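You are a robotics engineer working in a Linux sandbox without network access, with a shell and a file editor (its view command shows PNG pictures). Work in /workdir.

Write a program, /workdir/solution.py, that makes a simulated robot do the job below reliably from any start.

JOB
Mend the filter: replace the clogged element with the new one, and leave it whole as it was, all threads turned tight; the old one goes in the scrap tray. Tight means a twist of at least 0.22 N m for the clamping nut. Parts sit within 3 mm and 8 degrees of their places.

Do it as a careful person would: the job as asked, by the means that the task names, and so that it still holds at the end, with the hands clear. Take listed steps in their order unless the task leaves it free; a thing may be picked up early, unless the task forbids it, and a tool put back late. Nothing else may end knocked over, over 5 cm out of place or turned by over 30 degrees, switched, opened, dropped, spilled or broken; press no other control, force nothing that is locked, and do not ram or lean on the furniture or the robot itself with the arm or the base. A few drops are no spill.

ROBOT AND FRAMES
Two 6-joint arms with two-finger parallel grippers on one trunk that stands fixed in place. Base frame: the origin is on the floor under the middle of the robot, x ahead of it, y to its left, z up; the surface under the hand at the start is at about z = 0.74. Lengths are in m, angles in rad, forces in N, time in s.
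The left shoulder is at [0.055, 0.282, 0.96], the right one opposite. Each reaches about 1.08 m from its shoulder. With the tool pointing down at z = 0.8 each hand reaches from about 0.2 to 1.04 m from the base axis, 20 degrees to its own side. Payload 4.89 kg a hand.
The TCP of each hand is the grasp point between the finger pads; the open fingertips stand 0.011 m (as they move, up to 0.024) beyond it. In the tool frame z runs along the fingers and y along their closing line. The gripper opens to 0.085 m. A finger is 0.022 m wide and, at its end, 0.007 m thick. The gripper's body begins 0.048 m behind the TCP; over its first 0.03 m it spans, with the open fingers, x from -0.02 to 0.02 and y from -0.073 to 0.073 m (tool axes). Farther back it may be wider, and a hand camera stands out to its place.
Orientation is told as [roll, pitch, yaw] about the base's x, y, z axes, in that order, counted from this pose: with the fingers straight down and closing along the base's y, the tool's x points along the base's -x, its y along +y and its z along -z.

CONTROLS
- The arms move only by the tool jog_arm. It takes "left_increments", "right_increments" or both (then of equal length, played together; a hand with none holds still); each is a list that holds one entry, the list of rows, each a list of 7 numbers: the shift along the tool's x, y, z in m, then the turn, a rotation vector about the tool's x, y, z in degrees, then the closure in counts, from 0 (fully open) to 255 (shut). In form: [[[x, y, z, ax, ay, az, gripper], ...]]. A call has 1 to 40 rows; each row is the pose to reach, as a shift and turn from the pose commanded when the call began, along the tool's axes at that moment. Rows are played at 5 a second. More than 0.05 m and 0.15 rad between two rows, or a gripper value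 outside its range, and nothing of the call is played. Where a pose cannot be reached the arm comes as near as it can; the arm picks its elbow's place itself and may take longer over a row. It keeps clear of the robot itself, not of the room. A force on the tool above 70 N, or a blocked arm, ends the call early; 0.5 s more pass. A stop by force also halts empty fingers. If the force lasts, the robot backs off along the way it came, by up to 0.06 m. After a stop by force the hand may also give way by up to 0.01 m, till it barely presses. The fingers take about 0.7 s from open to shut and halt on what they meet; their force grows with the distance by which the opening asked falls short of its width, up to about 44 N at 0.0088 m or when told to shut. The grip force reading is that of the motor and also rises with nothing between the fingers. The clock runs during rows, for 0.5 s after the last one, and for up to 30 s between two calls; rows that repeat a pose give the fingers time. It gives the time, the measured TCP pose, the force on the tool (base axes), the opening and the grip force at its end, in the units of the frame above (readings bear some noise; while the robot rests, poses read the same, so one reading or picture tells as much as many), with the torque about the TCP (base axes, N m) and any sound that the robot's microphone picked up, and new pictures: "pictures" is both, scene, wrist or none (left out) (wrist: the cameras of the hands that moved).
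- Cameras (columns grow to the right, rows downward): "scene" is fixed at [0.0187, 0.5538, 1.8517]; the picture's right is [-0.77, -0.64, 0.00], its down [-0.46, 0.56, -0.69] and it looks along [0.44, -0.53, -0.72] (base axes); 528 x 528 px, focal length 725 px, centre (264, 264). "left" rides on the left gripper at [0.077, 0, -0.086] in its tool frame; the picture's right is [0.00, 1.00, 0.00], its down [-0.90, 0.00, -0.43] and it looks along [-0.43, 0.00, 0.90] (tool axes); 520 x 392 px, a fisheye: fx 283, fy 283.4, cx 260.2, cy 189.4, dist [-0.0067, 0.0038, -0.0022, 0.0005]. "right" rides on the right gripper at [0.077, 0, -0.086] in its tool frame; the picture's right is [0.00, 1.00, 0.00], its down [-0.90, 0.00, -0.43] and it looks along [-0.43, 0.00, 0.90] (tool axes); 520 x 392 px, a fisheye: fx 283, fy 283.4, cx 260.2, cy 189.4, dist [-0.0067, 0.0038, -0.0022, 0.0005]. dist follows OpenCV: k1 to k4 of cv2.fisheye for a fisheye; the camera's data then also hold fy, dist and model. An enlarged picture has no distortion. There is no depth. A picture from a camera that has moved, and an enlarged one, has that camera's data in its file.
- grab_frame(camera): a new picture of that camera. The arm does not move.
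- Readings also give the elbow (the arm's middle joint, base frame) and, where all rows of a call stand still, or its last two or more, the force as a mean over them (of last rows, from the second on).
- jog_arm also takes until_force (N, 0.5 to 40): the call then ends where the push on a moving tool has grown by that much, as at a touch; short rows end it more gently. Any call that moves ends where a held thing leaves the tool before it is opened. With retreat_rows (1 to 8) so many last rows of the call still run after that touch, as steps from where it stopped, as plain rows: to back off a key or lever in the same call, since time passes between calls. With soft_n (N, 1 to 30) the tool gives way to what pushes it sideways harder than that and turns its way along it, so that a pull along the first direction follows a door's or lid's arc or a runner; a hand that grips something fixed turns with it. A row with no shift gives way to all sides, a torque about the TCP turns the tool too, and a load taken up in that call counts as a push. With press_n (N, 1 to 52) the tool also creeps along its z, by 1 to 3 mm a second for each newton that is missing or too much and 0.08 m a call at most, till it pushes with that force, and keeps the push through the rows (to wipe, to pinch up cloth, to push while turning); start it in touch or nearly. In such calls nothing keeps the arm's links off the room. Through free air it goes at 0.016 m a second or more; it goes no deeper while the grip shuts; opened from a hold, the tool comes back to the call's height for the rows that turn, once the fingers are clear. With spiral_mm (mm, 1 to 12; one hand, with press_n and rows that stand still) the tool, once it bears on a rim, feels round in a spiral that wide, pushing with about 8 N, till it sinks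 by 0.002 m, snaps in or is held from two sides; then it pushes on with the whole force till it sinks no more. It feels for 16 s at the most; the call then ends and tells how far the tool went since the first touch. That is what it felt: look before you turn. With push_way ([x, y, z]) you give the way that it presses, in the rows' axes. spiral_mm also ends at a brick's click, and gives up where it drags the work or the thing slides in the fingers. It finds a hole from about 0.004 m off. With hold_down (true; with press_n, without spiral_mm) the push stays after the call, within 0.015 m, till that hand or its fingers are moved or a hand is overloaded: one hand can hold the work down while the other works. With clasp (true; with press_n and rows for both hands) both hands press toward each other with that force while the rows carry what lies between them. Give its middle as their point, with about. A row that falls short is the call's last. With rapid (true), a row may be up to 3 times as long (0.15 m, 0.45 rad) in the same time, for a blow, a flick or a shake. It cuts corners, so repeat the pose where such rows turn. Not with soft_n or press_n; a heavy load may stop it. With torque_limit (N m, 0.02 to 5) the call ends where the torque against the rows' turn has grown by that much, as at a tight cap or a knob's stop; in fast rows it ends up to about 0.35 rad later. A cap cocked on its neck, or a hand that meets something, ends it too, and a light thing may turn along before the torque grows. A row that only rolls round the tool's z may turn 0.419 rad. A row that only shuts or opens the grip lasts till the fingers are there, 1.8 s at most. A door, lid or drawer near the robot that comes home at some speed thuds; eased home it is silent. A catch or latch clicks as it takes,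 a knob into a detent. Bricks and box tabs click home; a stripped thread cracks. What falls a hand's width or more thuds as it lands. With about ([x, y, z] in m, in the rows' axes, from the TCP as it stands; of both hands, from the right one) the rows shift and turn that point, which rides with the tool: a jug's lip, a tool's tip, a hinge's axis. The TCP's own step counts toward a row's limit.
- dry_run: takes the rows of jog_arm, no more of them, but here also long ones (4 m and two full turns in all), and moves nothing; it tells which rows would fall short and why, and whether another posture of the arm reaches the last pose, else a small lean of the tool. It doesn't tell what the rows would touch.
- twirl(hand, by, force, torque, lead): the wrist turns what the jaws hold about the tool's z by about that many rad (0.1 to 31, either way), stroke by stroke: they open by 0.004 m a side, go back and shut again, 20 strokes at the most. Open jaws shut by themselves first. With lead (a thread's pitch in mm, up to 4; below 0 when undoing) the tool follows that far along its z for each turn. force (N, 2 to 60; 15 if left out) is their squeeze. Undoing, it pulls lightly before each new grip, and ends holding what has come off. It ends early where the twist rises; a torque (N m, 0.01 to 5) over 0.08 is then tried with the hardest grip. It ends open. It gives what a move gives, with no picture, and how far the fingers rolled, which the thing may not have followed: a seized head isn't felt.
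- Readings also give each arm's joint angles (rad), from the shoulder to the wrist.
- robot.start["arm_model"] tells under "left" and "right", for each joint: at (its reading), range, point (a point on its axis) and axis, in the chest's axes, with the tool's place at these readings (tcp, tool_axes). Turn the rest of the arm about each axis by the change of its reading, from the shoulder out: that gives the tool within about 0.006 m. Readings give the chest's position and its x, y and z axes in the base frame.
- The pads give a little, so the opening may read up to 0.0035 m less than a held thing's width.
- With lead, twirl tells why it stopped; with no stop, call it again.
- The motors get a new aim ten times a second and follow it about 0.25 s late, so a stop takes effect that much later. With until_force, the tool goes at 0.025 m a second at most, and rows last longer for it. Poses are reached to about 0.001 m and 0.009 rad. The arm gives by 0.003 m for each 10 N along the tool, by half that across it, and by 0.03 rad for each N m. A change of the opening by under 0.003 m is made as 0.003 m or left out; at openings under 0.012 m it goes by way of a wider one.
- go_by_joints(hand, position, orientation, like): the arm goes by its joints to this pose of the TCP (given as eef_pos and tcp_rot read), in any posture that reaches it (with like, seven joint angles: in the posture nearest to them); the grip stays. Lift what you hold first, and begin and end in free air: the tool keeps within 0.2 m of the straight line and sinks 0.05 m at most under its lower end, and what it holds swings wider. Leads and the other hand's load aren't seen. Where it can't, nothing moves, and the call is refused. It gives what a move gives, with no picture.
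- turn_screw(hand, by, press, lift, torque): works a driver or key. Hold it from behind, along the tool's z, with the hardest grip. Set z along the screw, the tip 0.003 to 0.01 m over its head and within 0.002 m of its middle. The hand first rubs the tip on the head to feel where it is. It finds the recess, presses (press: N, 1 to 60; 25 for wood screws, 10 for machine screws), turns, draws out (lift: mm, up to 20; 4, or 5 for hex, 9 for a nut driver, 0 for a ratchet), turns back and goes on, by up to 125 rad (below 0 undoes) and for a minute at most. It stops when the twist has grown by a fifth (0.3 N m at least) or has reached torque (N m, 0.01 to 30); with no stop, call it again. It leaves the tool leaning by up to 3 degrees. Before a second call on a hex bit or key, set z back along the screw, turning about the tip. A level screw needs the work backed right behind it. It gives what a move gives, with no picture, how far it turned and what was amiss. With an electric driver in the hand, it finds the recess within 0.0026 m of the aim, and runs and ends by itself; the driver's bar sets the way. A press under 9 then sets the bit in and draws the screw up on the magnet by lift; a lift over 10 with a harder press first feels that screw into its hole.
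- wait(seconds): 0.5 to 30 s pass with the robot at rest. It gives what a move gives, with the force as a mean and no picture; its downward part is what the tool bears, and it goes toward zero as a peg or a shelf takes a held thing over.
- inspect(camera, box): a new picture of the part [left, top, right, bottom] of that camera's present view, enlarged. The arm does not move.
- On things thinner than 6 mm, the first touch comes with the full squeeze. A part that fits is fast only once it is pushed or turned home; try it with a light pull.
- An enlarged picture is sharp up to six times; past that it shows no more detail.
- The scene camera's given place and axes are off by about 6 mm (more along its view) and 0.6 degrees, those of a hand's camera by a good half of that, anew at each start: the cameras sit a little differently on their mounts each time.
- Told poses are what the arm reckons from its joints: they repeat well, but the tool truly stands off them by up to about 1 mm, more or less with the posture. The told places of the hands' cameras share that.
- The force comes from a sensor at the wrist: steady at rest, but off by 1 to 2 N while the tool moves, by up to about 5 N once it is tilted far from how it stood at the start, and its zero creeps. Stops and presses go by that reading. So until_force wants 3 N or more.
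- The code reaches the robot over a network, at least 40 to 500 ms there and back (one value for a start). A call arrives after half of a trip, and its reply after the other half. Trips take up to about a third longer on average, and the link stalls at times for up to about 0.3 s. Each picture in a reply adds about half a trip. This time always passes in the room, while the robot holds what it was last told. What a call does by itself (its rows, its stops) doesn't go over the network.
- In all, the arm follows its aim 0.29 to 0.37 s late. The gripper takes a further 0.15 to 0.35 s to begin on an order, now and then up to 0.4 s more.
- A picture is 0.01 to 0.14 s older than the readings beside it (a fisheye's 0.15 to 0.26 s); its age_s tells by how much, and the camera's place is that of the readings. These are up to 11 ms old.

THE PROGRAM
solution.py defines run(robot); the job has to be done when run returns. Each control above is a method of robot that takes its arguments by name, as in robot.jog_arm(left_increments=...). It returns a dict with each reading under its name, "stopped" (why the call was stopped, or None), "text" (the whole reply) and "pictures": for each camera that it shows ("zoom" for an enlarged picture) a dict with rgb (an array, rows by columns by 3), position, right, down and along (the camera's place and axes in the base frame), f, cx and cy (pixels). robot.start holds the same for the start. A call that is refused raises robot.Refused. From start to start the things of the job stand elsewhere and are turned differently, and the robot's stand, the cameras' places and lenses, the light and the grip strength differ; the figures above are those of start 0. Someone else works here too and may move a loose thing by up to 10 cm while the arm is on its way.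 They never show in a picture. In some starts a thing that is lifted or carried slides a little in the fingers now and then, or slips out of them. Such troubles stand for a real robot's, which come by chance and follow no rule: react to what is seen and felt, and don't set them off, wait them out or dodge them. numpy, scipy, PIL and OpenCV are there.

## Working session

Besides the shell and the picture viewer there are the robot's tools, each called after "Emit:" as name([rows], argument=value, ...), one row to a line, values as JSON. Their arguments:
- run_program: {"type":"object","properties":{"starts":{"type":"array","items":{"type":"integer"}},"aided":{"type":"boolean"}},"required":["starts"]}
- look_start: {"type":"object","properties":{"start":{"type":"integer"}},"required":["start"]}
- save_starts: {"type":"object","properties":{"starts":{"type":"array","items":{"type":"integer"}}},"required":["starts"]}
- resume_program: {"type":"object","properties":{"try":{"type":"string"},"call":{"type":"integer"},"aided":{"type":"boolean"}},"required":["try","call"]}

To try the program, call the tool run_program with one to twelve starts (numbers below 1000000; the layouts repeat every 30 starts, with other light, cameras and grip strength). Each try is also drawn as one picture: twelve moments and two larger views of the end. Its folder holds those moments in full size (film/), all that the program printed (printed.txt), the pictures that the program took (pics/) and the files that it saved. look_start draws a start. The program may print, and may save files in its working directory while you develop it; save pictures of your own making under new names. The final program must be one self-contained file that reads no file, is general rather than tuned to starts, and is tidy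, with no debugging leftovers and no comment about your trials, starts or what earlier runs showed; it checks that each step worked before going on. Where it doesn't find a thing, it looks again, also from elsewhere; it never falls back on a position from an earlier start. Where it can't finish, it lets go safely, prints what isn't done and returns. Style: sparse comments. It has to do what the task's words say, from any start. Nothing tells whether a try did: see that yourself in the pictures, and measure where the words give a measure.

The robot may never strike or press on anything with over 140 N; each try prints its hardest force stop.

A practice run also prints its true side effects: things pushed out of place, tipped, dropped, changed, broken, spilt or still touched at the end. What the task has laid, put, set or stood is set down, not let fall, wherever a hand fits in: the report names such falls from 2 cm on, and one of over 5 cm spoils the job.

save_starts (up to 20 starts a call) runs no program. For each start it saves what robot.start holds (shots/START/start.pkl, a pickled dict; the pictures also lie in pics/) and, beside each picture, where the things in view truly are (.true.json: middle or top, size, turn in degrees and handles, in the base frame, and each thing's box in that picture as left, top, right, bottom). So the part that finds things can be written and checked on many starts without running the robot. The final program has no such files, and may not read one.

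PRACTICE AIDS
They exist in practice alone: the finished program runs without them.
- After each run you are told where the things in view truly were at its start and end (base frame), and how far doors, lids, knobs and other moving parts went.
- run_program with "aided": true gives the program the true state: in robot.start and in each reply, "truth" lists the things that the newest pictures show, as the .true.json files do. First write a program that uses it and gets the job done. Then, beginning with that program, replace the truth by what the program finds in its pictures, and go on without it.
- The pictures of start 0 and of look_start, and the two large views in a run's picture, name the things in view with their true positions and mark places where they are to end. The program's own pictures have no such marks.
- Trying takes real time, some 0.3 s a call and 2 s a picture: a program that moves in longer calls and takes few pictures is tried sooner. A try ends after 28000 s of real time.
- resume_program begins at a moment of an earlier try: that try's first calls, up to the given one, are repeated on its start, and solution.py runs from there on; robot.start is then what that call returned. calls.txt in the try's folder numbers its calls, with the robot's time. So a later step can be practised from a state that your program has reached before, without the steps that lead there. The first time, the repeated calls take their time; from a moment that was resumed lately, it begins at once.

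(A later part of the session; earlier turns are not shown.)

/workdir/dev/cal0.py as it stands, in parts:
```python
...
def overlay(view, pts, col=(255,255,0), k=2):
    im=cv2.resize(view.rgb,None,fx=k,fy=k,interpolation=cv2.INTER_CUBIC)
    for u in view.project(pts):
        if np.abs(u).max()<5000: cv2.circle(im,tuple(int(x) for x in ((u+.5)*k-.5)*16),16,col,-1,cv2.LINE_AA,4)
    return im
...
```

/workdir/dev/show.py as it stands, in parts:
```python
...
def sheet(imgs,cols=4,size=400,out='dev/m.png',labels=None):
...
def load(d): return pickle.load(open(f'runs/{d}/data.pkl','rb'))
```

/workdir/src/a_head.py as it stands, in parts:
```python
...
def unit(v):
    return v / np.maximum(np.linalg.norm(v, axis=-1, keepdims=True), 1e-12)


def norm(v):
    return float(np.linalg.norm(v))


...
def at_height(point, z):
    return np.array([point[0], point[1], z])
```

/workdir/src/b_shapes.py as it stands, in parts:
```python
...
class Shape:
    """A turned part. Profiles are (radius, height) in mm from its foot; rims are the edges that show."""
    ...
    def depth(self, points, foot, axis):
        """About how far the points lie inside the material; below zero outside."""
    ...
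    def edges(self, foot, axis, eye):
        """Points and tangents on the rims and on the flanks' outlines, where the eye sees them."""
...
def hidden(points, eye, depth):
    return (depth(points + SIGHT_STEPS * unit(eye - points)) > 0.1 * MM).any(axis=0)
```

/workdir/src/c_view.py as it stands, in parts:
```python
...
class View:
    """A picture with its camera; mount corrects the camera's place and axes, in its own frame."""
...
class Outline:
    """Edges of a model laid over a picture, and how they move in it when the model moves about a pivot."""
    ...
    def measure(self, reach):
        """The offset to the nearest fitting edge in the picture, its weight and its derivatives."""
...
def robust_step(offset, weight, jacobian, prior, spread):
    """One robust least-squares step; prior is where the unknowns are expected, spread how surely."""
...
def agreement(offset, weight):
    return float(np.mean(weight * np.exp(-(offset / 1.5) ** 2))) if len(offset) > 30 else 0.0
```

```bash
cd /workdir; cat dev/lib0.py dev/cal0.py dev/show.py dev/mont.py dev/e12.py
```

```text
import numpy as np, json, pickle
from scipy.spatial.transform import Rotation as Rot
R0 = np.diag([-1.0, 1.0, -1.0])
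LOG = open('log.txt', 'w')
def log(*a):
    print(*a, file=LOG, flush=True)
def rpy(r, p, y):
    return Rot.from_euler('xyz', [r, p, y]).as_matrix() @ R0
def down(yaw=0.0):
    return rpy(0, 0, yaw)
def counts(w):
    return int(np.clip(round(255 * (1 - w / 0.085)), 0, 255))
class Arm:
    def __init__(s, robot, name):
        s.robot, s.name = robot, name
        s.take(robot.start); s.sync(); s.g = counts(s.width)
    def take(s, r):
        s.last = r
        n = s.name
        s.p = np.array(r[n + '_eef_pos']); s.R = rpy(*r[n + '_tcp_rot'])
        s.f = np.array(r[n + '_wrist_force']); s.t = np.array(r[n + '_wrist_torque']); s.width = r[n + '_width']
    def sync(s):
        s.cp, s.cR = s.p.copy(), s.R.copy()
    def show(s, tag):
        r = s.last; n = s.name
        extra = [l for l in r['text'].split('\n') if not l.startswith(('left_', 'right_', 'chest', 'time', 'left joints', 'right joints'))]
        log(tag, 't', r['time'], n[0], 'p', r[n + '_eef_pos'], 'e', np.round((s.p - s.cp) * 1000, 1), 'rot', r[n + '_tcp_rot'], 'F', r[n + '_wrist_force'], 'T', r[n + '_wrist_torque'], 'w', s.width, 'ff', r[n + '_finger_force'], r['stopped'] or '', extra or '')
    def move(s, p=None, R=None, g=None, step=0.04, hold=0, tag='move', **kw):
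        p = s.cp if p is None else np.array(p, float)
        R = s.cR if R is None else R
        if g is not None: s.g = g
        d = s.cR.T @ (p - s.cp)
        w = Rot.from_matrix(s.cR.T @ R).as_rotvec()
        n = int(max(1, np.ceil(np.linalg.norm(d) / step), np.ceil(np.linalg.norm(w) / 0.14)))
        rows = [[*map(float, d * k / n), *map(float, np.degrees(w * k / n)), s.g] for k in range(1, n + 1)]
        rows += [rows[-1]] * hold
        r = s.robot.jog_arm(**{s.name + '_increments': [rows]}, **kw)
        s.take(r); s.cp, s.cR = p.copy(), R.copy()
        s.show(tag)
        if r['stopped']: s.sync()
        return r
    def call(s, fn, **kw):
        r = getattr(s.robot, fn)(**kw); s.take(r); s.show(fn); return r
def truth(r):
    return {t['name']: t for t in r.get('truth', []) if 'centre' in t}
CAMP = np.array([0.077, 0, -0.086])
def frame(z, x):
    z = np.array(z, float); z /= np.linalg.norm(z); x = np.array(x, float); x -= z * (x @ z); x /= np.linalg.norm(x)
    return np.c_[x, np.cross(z, x), z]
def fish_px(arm, P):
    q = arm.R.T @ (np.array(P) - arm.p) - CAMP
    v = np.array([q[1], -0.9026 * q[0] - 0.4305 * q[2], -0.4305 * q[0] + 0.9026 * q[2]])
    r = np.hypot(v[0], v[1]); th = np.arctan2(r, v[2])
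    return np.array([260.2, 189.4]) + 283 * th * v[:2] / max(r, 1e-9), np.linalg.norm(v)
def zoom(arm, P, half):
    u, d = fish_px(arm, P); h = max(43, 283 * half / d)
    u = np.clip(u, [h, h], [520 - h, 392 - h])
    return arm.robot.inspect(camera=arm.name, box=[int(u[0] - h), int(u[1] - h), int(u[0] + h), int(u[1] + h)])
SEEN = {}
def ltruth(r):
    for t in r.get('truth', []):
        if t['name'] not in ('scrap tray', 'leaflet', 'round coil') and SEEN.get(t['name']) != t: SEEN[t['name']] = t; log('     ', *t.values())
def fine(A, p, R=None, tol=0.0003):
    p = np.array(p, float); R = A.cR if R is None else R
    A.move(p, R, hold=1)
    for i in range(4):
        e = p - A.p
        if np.abs(e[:2]).max() < tol: break
        A.move(A.cp + e, hold=1, tag='  fine')
DATA = []
def keep(tag, arm, r, pic='zoom', **more):
    p = dict(r['pictures'][pic])
    DATA.append(dict(tag=tag, hand=arm.name, pic=p, p=arm.p.copy(), R=arm.R.copy(), width=arm.width, truth=truth(r), **more))
    pickle.dump(DATA, open('data.pkl', 'wb'))
    ltruth(r)
    return r
import sys; sys.path.insert(0,'dev')
from show import *
for f in ('a_head','b_shapes','c_view'): exec(open(f'src/{f}.py').read())
def overlay(view, pts, col=(255,255,0), k=2):
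    im=cv2.resize(view.rgb,None,fx=k,fy=k,interpolation=cv2.INTER_CUBIC)
    for u in view.project(pts):
        if np.abs(u).max()<5000: cv2.circle(im,tuple(int(x) for x in ((u+.5)*k-.5)*16),16,col,-1,cv2.LINE_AA,4)
    return im
def loadpic(path):
    import json
    p=json.load(open(path.replace('.png','.json'))); p={k:np.array(v) if isinstance(v,list) else v for k,v in p.items()}
    p['rgb']=np.array(Image.open(path).convert('RGB')); return p
import pickle,sys,numpy as np
from PIL import Image, ImageDraw
def sheet(imgs,cols=4,size=400,out='dev/m.png',labels=None):
    rows=(len(imgs)+cols-1)//cols
    hs=max(int(size*a.shape[0]/max(a.shape[:2])) for a in imgs)
    im=Image.new('RGB',(size*min(cols,len(imgs)),hs*rows))
    for i,a in enumerate(imgs):
        a=Image.fromarray(np.asarray(a,np.uint8)).convert('RGB'); k=size/max(a.size)
        if k!=1: a=a.resize((int(a.width*k),int(a.height*k)),Image.LANCZOS)
        if labels: ImageDraw.Draw(a).text((4,4),str(labels[i]),fill=(255,255,0))
        im.paste(a,((i%cols)*size,(i//cols)*hs))
    im.save(out)
def load(d): return pickle.load(open(f'runs/{d}/data.pkl','rb'))
import sys,glob
from PIL import Image, ImageDraw
def mont(files,out='dev/m.png',cols=3,size=520):
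    rows=(len(files)+cols-1)//cols
    im=Image.new('RGB',(size*min(cols,len(files)),size*rows))
    for i,p in enumerate(files):
        a=Image.open(p).convert('RGB'); k=size/max(a.size); a=a.resize((int(a.width*k),int(a.height*k)),Image.LANCZOS)
        ImageDraw.Draw(a).text((4,4),'/'.join(p.split('/')[-3::2]),fill=(255,255,0))
        im.paste(a,((i%cols)*size,(i//cols)*size))
    im.save(out)
if __name__=='__main__':
    mont(sys.argv[3:],cols=int(sys.argv[1]),size=int(sys.argv[2]))
def run(robot):
    L, R = Arm(robot, 'left'), Arm(robot, 'right')
    T = truth(robot.start)
    c = np.array(T['clamping nut']['centre'][:2])
    L.move([0.5, 0.38, 1.1], down())
    for A in (R, L):
        keep('survey', A, A.move([c[0] - 0.06, c[1] + (0.1 if A is L else -0.1), 1.08], down(), hold=2, pictures='wrist'), A.name)
        for yaw in (0, 1.7, -1.7):
            if yaw < 0: A.move(R=down(0))
            A.move([*c, 0.945], down(yaw), hold=2)
            keep('cal', A, A.robot.inspect(camera=A.name, box=[160, 76, 360, 276]))
        A.move([*c, 1.0], down())
        if A is R: R.move([0.5, -0.35, 1.1])
    A = L
    e = np.array(truth(robot.grab_frame(camera='left'))['new element']['centre'][:2])
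    for k in range(3):
        A.move([*e, 1.0], down(), g=counts(0.06))
        A.move([*e, 0.86], hold=2)
        r = keep('hover', A, zoom(A, [*e, 0.785], 0.05))
        if 'new element' not in truth(r): r = robot.grab_frame(camera='left')
        e2 = np.array(truth(r)['new element']['centre'][:2])
        if np.linalg.norm(e2 - e) < 0.002: break
        e = e2
    A.move([*e, 0.814], hold=1, until_force=8)
    A.move(g=255, hold=2)
    r = keep('held', A, zoom(A, A.p - [0, 0, 0.025], 0.036))
    if A.width < 0.02: return
    for k in range(8):
        xy = np.array([0.45, 0.2]) + [0, 0.15 * (k % 2)]
        for p, st in (([*A.cp[:2], 0.99], 0.02), ([*xy, 0.99], 0.04), ([*xy, 0.83], 0.04)):
            r = A.move(p, step=st)
            if r['stopped'] or A.width < 0.02:
                A.call('wait', seconds=2)
                keep('drop', A, A.move([*A.cp[:2], 1.05], g=0, hold=2, pictures='wrist'), A.name)
                return
        keep('held', A, zoom(A, A.p - [0, 0, 0.025], 0.036))
    A.move([*xy, 0.80], step=0.002, until_force=4)
    A.move(g=counts(0.06), hold=1)
    A.move([*xy, 0.9])
```

View /workdir/start0/pics/000_scene.png

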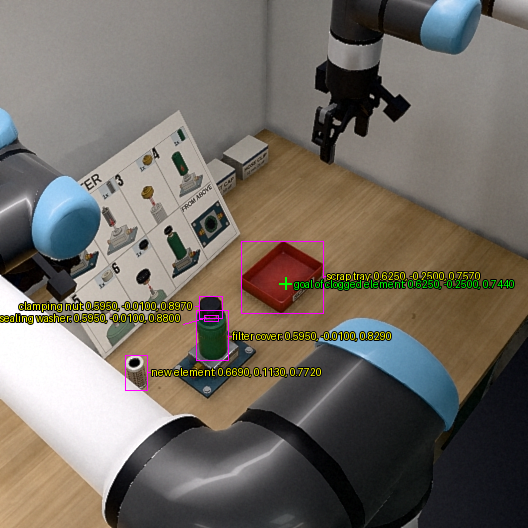

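```bash
cd /workdir; cat > dev/t1.py <<'E'
import sys; sys.path.insert(0,'dev')
from show import *
D=load('017_start1'); 
print([ (d['tag'],d['hand']) for d in D]); print(D[0]['pic'].keys()); print(D[1]['pic'].keys()); print(D[0]['truth'])
sheet([d['pic']['rgb'] for d in D[:12]],4,450)
E
python3 dev/t1.py
```

```text
[('survey', 'right'), ('cal', 'right'), ('cal', 'right'), ('cal', 'right'), ('survey', 'left'), ('cal', 'left'), ('cal', 'left'), ('cal', 'left'), ('hover', 'left'), ('held', 'left'), ('held', 'left'), ('held', 'left'), ('held', 'left'), ('held', 'left'), ('held', 'left'), ('held', 'left'), ('held', 'left'), ('held', 'left')]
dict_keys(['position', 'right', 'down', 'along', 'f', 'cx', 'cy', 'fy', 'dist', 'model', 'age_s', 'rgb'])
dict_keys(['position', 'right', 'down', 'along', 'f', 'cx', 'cy', 'age_s', 'rgb'])
{'new element': {'name': 'new element', 'centre': [0.523, 0.095, 0.772], 'size': [0.032, 0.032, 0.064], 'yaw': 150.0, 'tilt': 0, 'foot_top_z': [0.74, 0.804]}, 'filter cover': {'name': 'filter cover', 'centre': [0.595, 0.04, 0.829], 'size': [0.052, 0.052, 0.094], 'yaw': -90.0, 'tilt': 0, 'foot_top_z': [0.782, 0.876]}, 'clamping nut': {'name': 'clamping nut', 'centre': [0.595, 0.04, 0.897], 'size': [0.038, 0.038, 0.025], 'yaw': -90.0, 'tilt': 0, 'foot_top_z': [0.885, 0.91]}, 'scrap tray': {'name': 'scrap tray', 'centre': [0.625, -0.2, 0.757], 'size': [0.14, 0.11, 0.035], 'yaw': -90.0, 'tilt': 0, 'foot_top_z': [0.74, 0.775]}, 'leaflet': {'name': 'leaflet', 'centre': [0.779, 0.124, 0.873], 'size': [0.42, 0.193, 0.265], 'yaw': -83.0, 'tilt': 0, 'foot_top_z': [0.74, 1.005]}, 'round coil': {'name': 'round coil', 'centre': [0.555, 0.629, 0.758], 'size': [0.063, 0.036, 0.036], 'yaw': -90.0, 'tilt': 0, 'foot_top_z': [0.74, 0.776]}}
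```

View /workdir/dev/m.png

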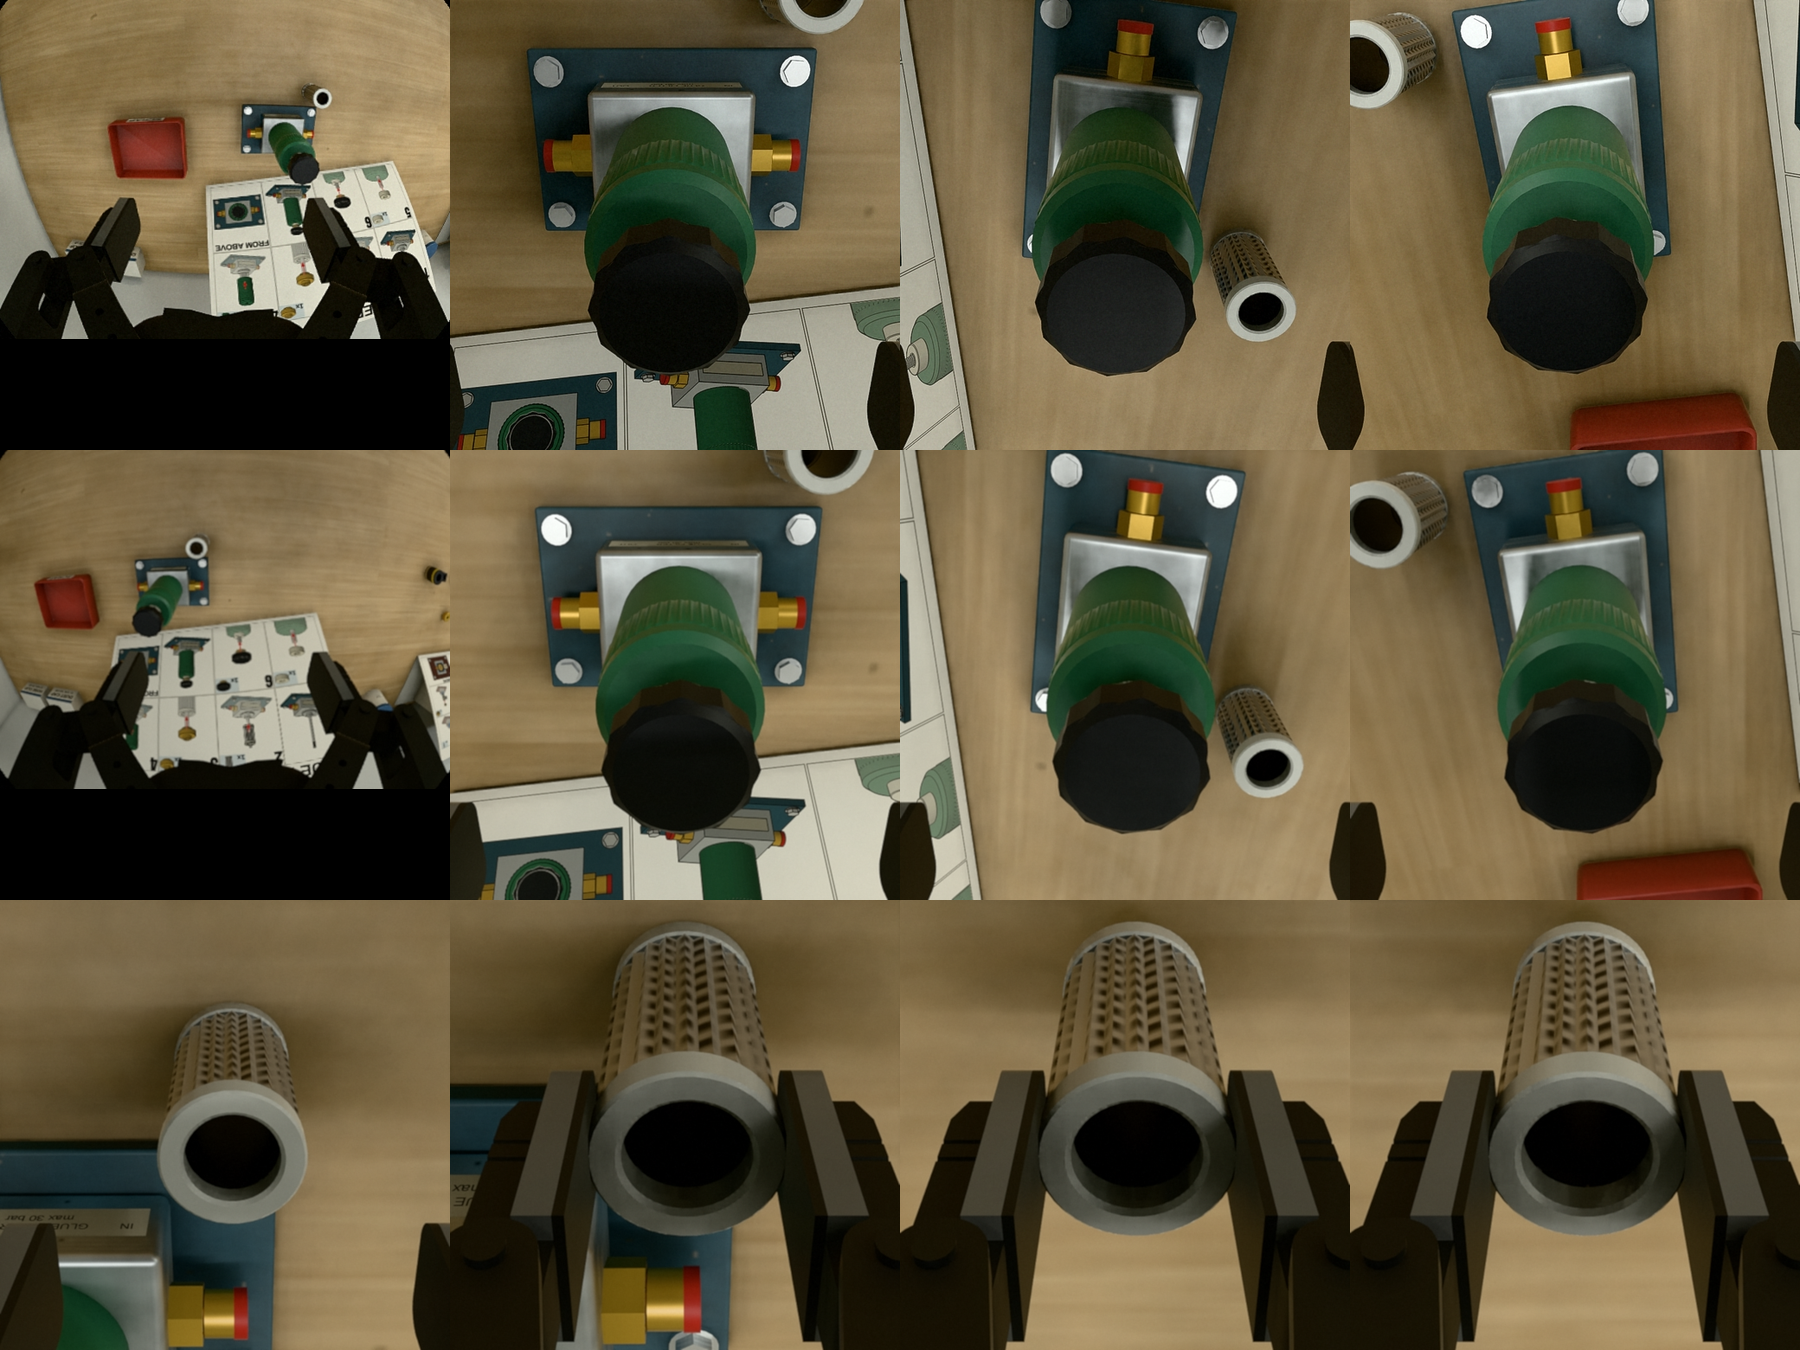

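```bash
cd /workdir; python3 dev/mont.py 4 480 runs/007_start24/pics/{048,051,057,063,067,072,080,083}*.png runs/008_start24/pics/{091,098,101,119}*.png runs/010_start24/pics/{110,117,121}*.png; ls runs/007_start24/pics runs/008_start24/pics runs/010_start24/pics | grep png | tr '\n' ' '
```

```text
037_zoom.png 041_zoom.png 048_zoom.png 051_zoom.png 055_zoom.png 057_zoom.png 063_zoom.png 067_zoom.png 070_zoom.png 072_zoom.png 073_zoom.png 080_zoom.png 083_zoom.png 084_zoom.png 085_zoom.png 088_zoom.png 091_zoom.png 092_zoom.png 098_zoom.png 101_zoom.png 105_zoom.png 107_zoom.png 108_zoom.png 114_zoom.png 118_zoom.png 119_zoom.png 120_zoom.png 107_zoom.png 110_zoom.png 111_zoom.png 117_zoom.png 121_zoom.png 
```

View /workdir/dev/m.png

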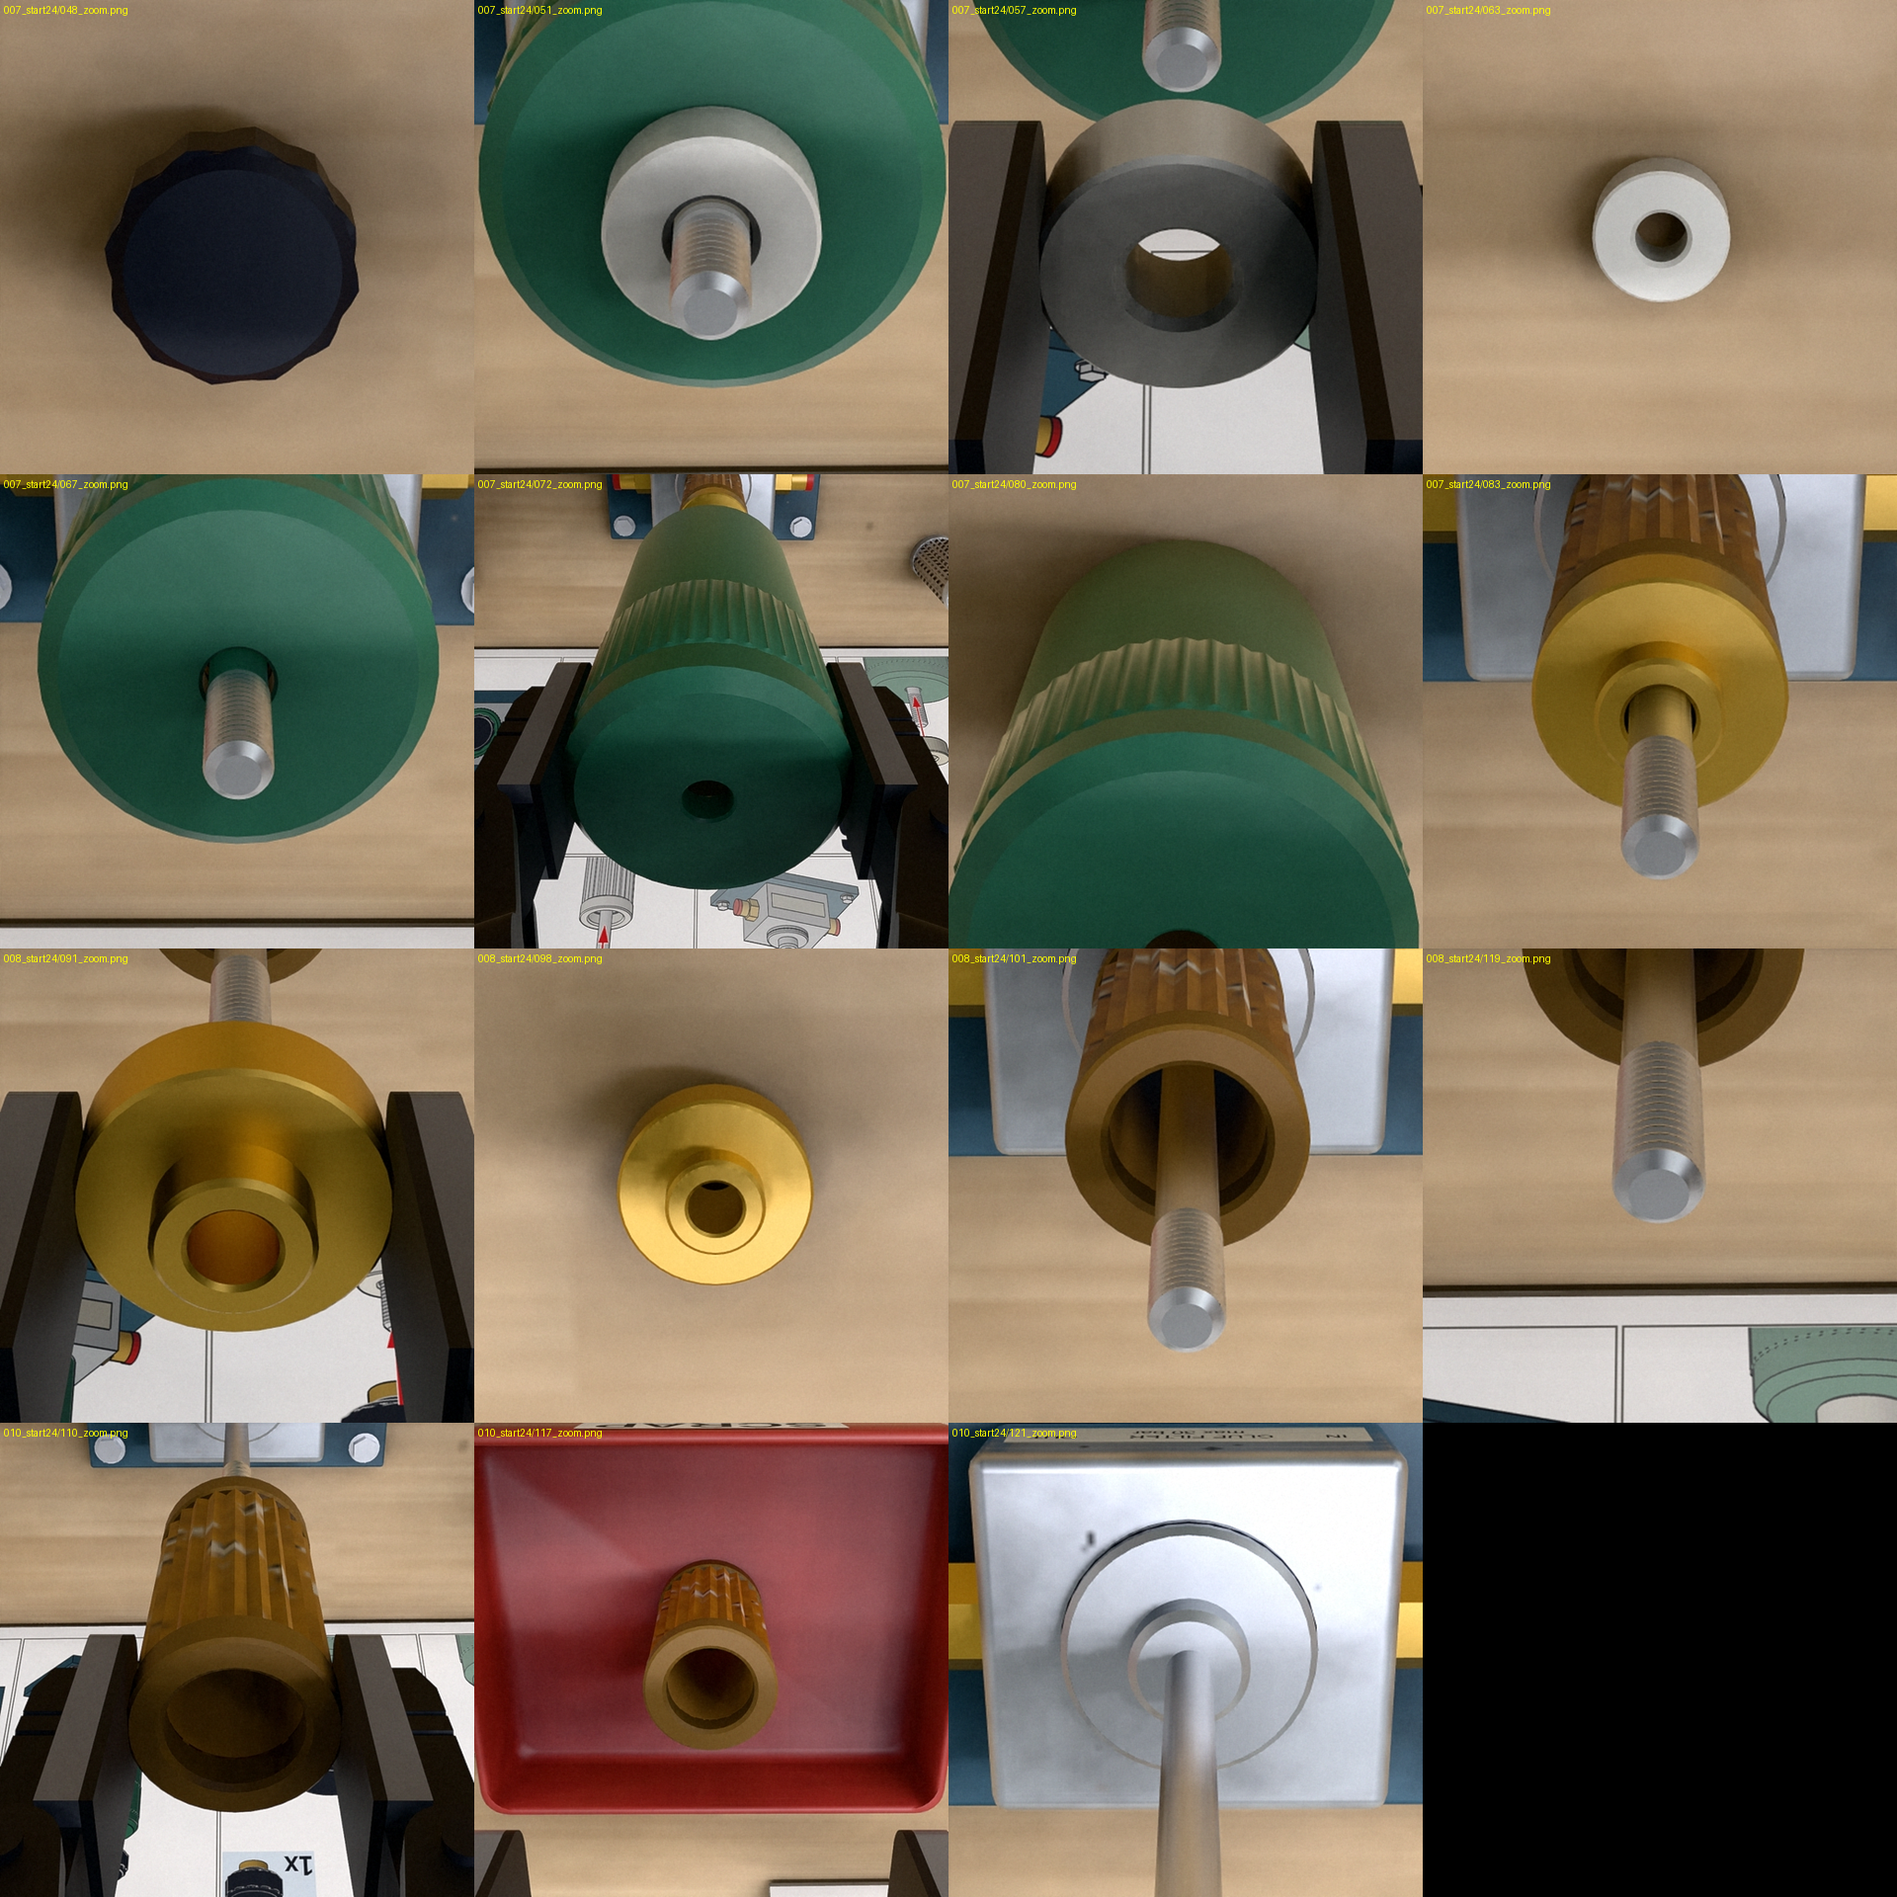

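```bash
cd /workdir; cat > src/b2_parts.py <<'E'
NUT = Shape([(10, 0), (10, 9.5), (16.5, 9.5), (18.8, 12), (18.8, 22.5), (16.3, 25)], [(4, 0), (4, 20), (0, 20), (0, 25)],
            [(10, 0), (4, 0), (18.8, 12), (18.8, 22.5), (16.3, 25)])
WASHER = Shape([(11.5, 0), (11.5, 9)], [(4.5, 0), (4.5, 9)], [(11.4, 0.2), (11.4, 8.8), (4.6, 0.3), (4.6, 8.7)])
COVER = Shape([(26, 0), (26, 56), (26.4, 56), (26.4, 84), (26, 84), (26, 91), (23, 94)], [(22.5, 0), (22.5, 88), (5, 88), (5, 94)],
              [(26, 0), (22.5, 0), (26, 91), (23, 94), (5, 94)])
RETAINER = Shape([(8.7, 0), (9.9, 1.2), (9.9, 6), (16, 6), (16, 16), (8, 16), (8, 22)], [(4.5, 0), (4.5, 22)],
                 [(9.9, 1.2), (16, 6.2), (15.9, 15.7), (7.8, 21.7), (4.5, 21.3), (4.5, 0.7)])
ELEMENT = Shape([(16, 0), (16, 6), (15.5, 6), (15.5, 58), (16, 58), (16, 64)], [(10, 0), (10, 64)],
                [(15.9, 0.2), (16, 6), (16, 58), (15.9, 63.8), (10.5, 0.3), (10.5, 63.7)])
E
cat > dev/t2.py <<'E'
import sys; sys.path.insert(0,'dev')
exec(open('dev/cal0.py').read()); exec(open('src/b2_parts.py').read())
def line(a,b,step=0.002):
    a,b=np.array(a,float),np.array(b,float); n=int(norm(b-a)/step)
    return a+(b-a)*((np.arange(n)+.5)/n)[:,None], np.tile(unit(b-a),(n,1))
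def circle(c,r,n=32):
    a=np.linspace(0,2*np.pi,n,endpoint=False)[:,None]
    return c+r*(np.cos(a)*EX+np.sin(a)*EY), np.cos(a)*EY-np.sin(a)*EX
def box_depth(p,c,h): return (h-np.abs(p-c)).min(-1)
def filter_edges(o,eye):
    L=[]
    hx,hy,hz=0.045,0.0675,0.008
    for s in (-1,1):
        L.append(line(o+[s*hx,-hy+.004,hz],o+[s*hx,hy-.004,hz])); L.append(line(o+[-hx+.004,s*hy,hz],o+[hx-.004,s*hy,hz]))
        for t in (-1,1): L.append(circle(o+[s*.0357,t*.0578,.0095],.007))
    L.append(COVER.edges(o+[0,0,.042],EZ,eye)); L.append(NUT.edges(o+[0,0,.145],EZ,eye))
    P,T=(np.vstack(x) for x in zip(*L))
    dep=lambda p: np.maximum.reduce([box_depth(p,o+[0,0,.025],np.array([.035,.035,.017])),COVER.depth(p,o+[0,0,.042],EZ),NUT.depth(p,o+[0,0,.145],EZ)])
    s=~hidden(P,eye,dep)
    return P[s],T[s]
def calibrate(pics,o):
    mount=np.zeros(6); o=o.copy(); o0=o.copy()
    spread=np.r_[[.004]*3,[.008]*3,.02,.02,.0001]
    for reach in (16,16,12,8,6,4,3,2,2):
        O,W,J=[],[],[]
        for pic in pics:
            v=View(pic,mount); P,T=filter_edges(o,v.eye)
            off,w,j=Outline(v,P,T,v.eye).measure(reach)
            O.append(off);W.append(w);J.append(np.c_[-j[:,:3]@v.axes,-j[:,3:]@v.axes,j[:,:3]])
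        O,W,J=np.concatenate(O),np.concatenate(W),np.vstack(J)
        k=max(1,reach/3)
        st=robust_step(O/k,W,J/k,np.r_[-mount,o0-o],spread)
        mount+=st[:6]; o+=st[6:]
    return mount,o,agreement(O,W)
if __name__=='__main__':
  ims=[]
  for s in (1,2,3,5,6,9,13,15,20,23,24,29):
    D=load(f'017_start{s}')
    o=at_height(D[0]['truth']['clamping nut']['centre'],.74)
    for h,ix in (('r',(1,2,3)),('l',(5,6,7))):
        m,oo,a=calibrate([D[i]['pic'] for i in ix],o)
        print(s,h,np.round(m[:3]*1e3,1),np.round(np.degrees(m[3:]),2),np.round((oo-o)*1e3,2),round(a,2))
        if s==1 and h=='r':
            for i in ix[:2]:
                v=View(D[i]['pic'],m); ims.append(overlay(v,filter_edges(oo,v.eye)[0]))
  sheet(ims,2,1040)
E
time python3 dev/t2.py
```

```text
1 r [2.5 2.4 3.1] [-0.08 -0.19  0.21] [-0.51 -0.32  0.  ] 0.5
1 l [-1.5  0.   1. ] [ 0.11 -0.1   0.08] [ 0.39 -0.08  0.  ] 0.5
2 r [4.8 1.7 1.1] [ 0.1  -0.2  -0.14] [0.83 0.42 0.  ] 0.53
2 l [2.9 0.8 1.2] [-0.2  -0.54  0.02] [-1.05 -0.04  0.  ] 0.51
3 r [ 5.8  1.5 -4.4] [-0.16 -0.17  0.13] [-0.45 -0.76 -0.  ] 0.51
3 l [ 0.7  0.8 -0.5] [-0.13 -0.11  0.26] [-0.52  0.11 -0.  ] 0.51
5 r [-0.7  0.9 -0.5] [ 0.2  -0.22 -0.41] [ 0.68 -0.38 -0.  ] 0.5
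5 l [ 2.1 -0.3  3.7] [ 0.12 -0.07  0.13] [-0.6  -0.63  0.  ] 0.52
6 r [0.2 0.7 0.3] [-0.06 -0.53 -0.07] [-0.19  0.23 -0.  ] 0.51
6 l [3.3 0.5 1.4] [ 0.09 -0.4   0.28] [0.74 0.86 0.  ] 0.52
9 r [-3.2  0.4  0.4] [-0.1   0.08  0.35] [0.85 0.37 0.  ] 0.52
9 l [-5.6 -0.1  1.5] [0.52 0.54 0.4 ] [-0.    0.64  0.  ] 0.16
13 r [-3.1  0.7  2.6] [-0.05 -0.16 -0.35] [-0.33  0.66  0.  ] 0.51
13 l [ 2.6 -0.4 -1.1] [-0.11 -0.   -0.29] [ 0.77 -0.9  -0.  ] 0.49
15 r [-3.  -2.  -0.5] [-0.18 -0.08  0.04] [ 0.35 -0.57  0.  ] 0.49
15 l [ 0.1 -0.8 -0.2] [-0.18 -0.14  0.29] [-0.33 -0.3   0.  ] 0.52
20 r [-0.  -1.1  5. ] [-0.07 -0.1   0.45] [-0.4   0.16  0.  ] 0.53
20 l [-0.9  1.8  1.8] [-0.    0.23 -0.09] [0.53 0.37 0.  ] 0.51
23 r [-2.2 -0.1 -9. ] [ 0.03 -0.21  0.17] [-0.85 -0.38 -0.01] 0.54
23 l [-2.6 -2.1 -1.4] [-0.18 -0.25  0.17] [ 0.1   0.33 -0.  ] 0.53
24 r [ 1.  -0.3 12.2] [ 0.11 -0.19  0.08] [-1.03  0.34  0.01] 0.5
24 l [-0.3 -0.2  4.1] [ 0.03  0.07 -0.1 ] [ 0.34 -0.3   0.  ] 0.47
29 r [ 1.1 -1.1  7.8] [ 0.28 -0.03  0.03] [0.03 0.6  0.  ] 0.48
29 l [-2.3 -0.5  3.4] [0.18 0.85 0.21] [ 0.1  -0.46  0.  ] 0.5
real	0m31.976s
user	0m28.926s
sys	0m3.454s
```

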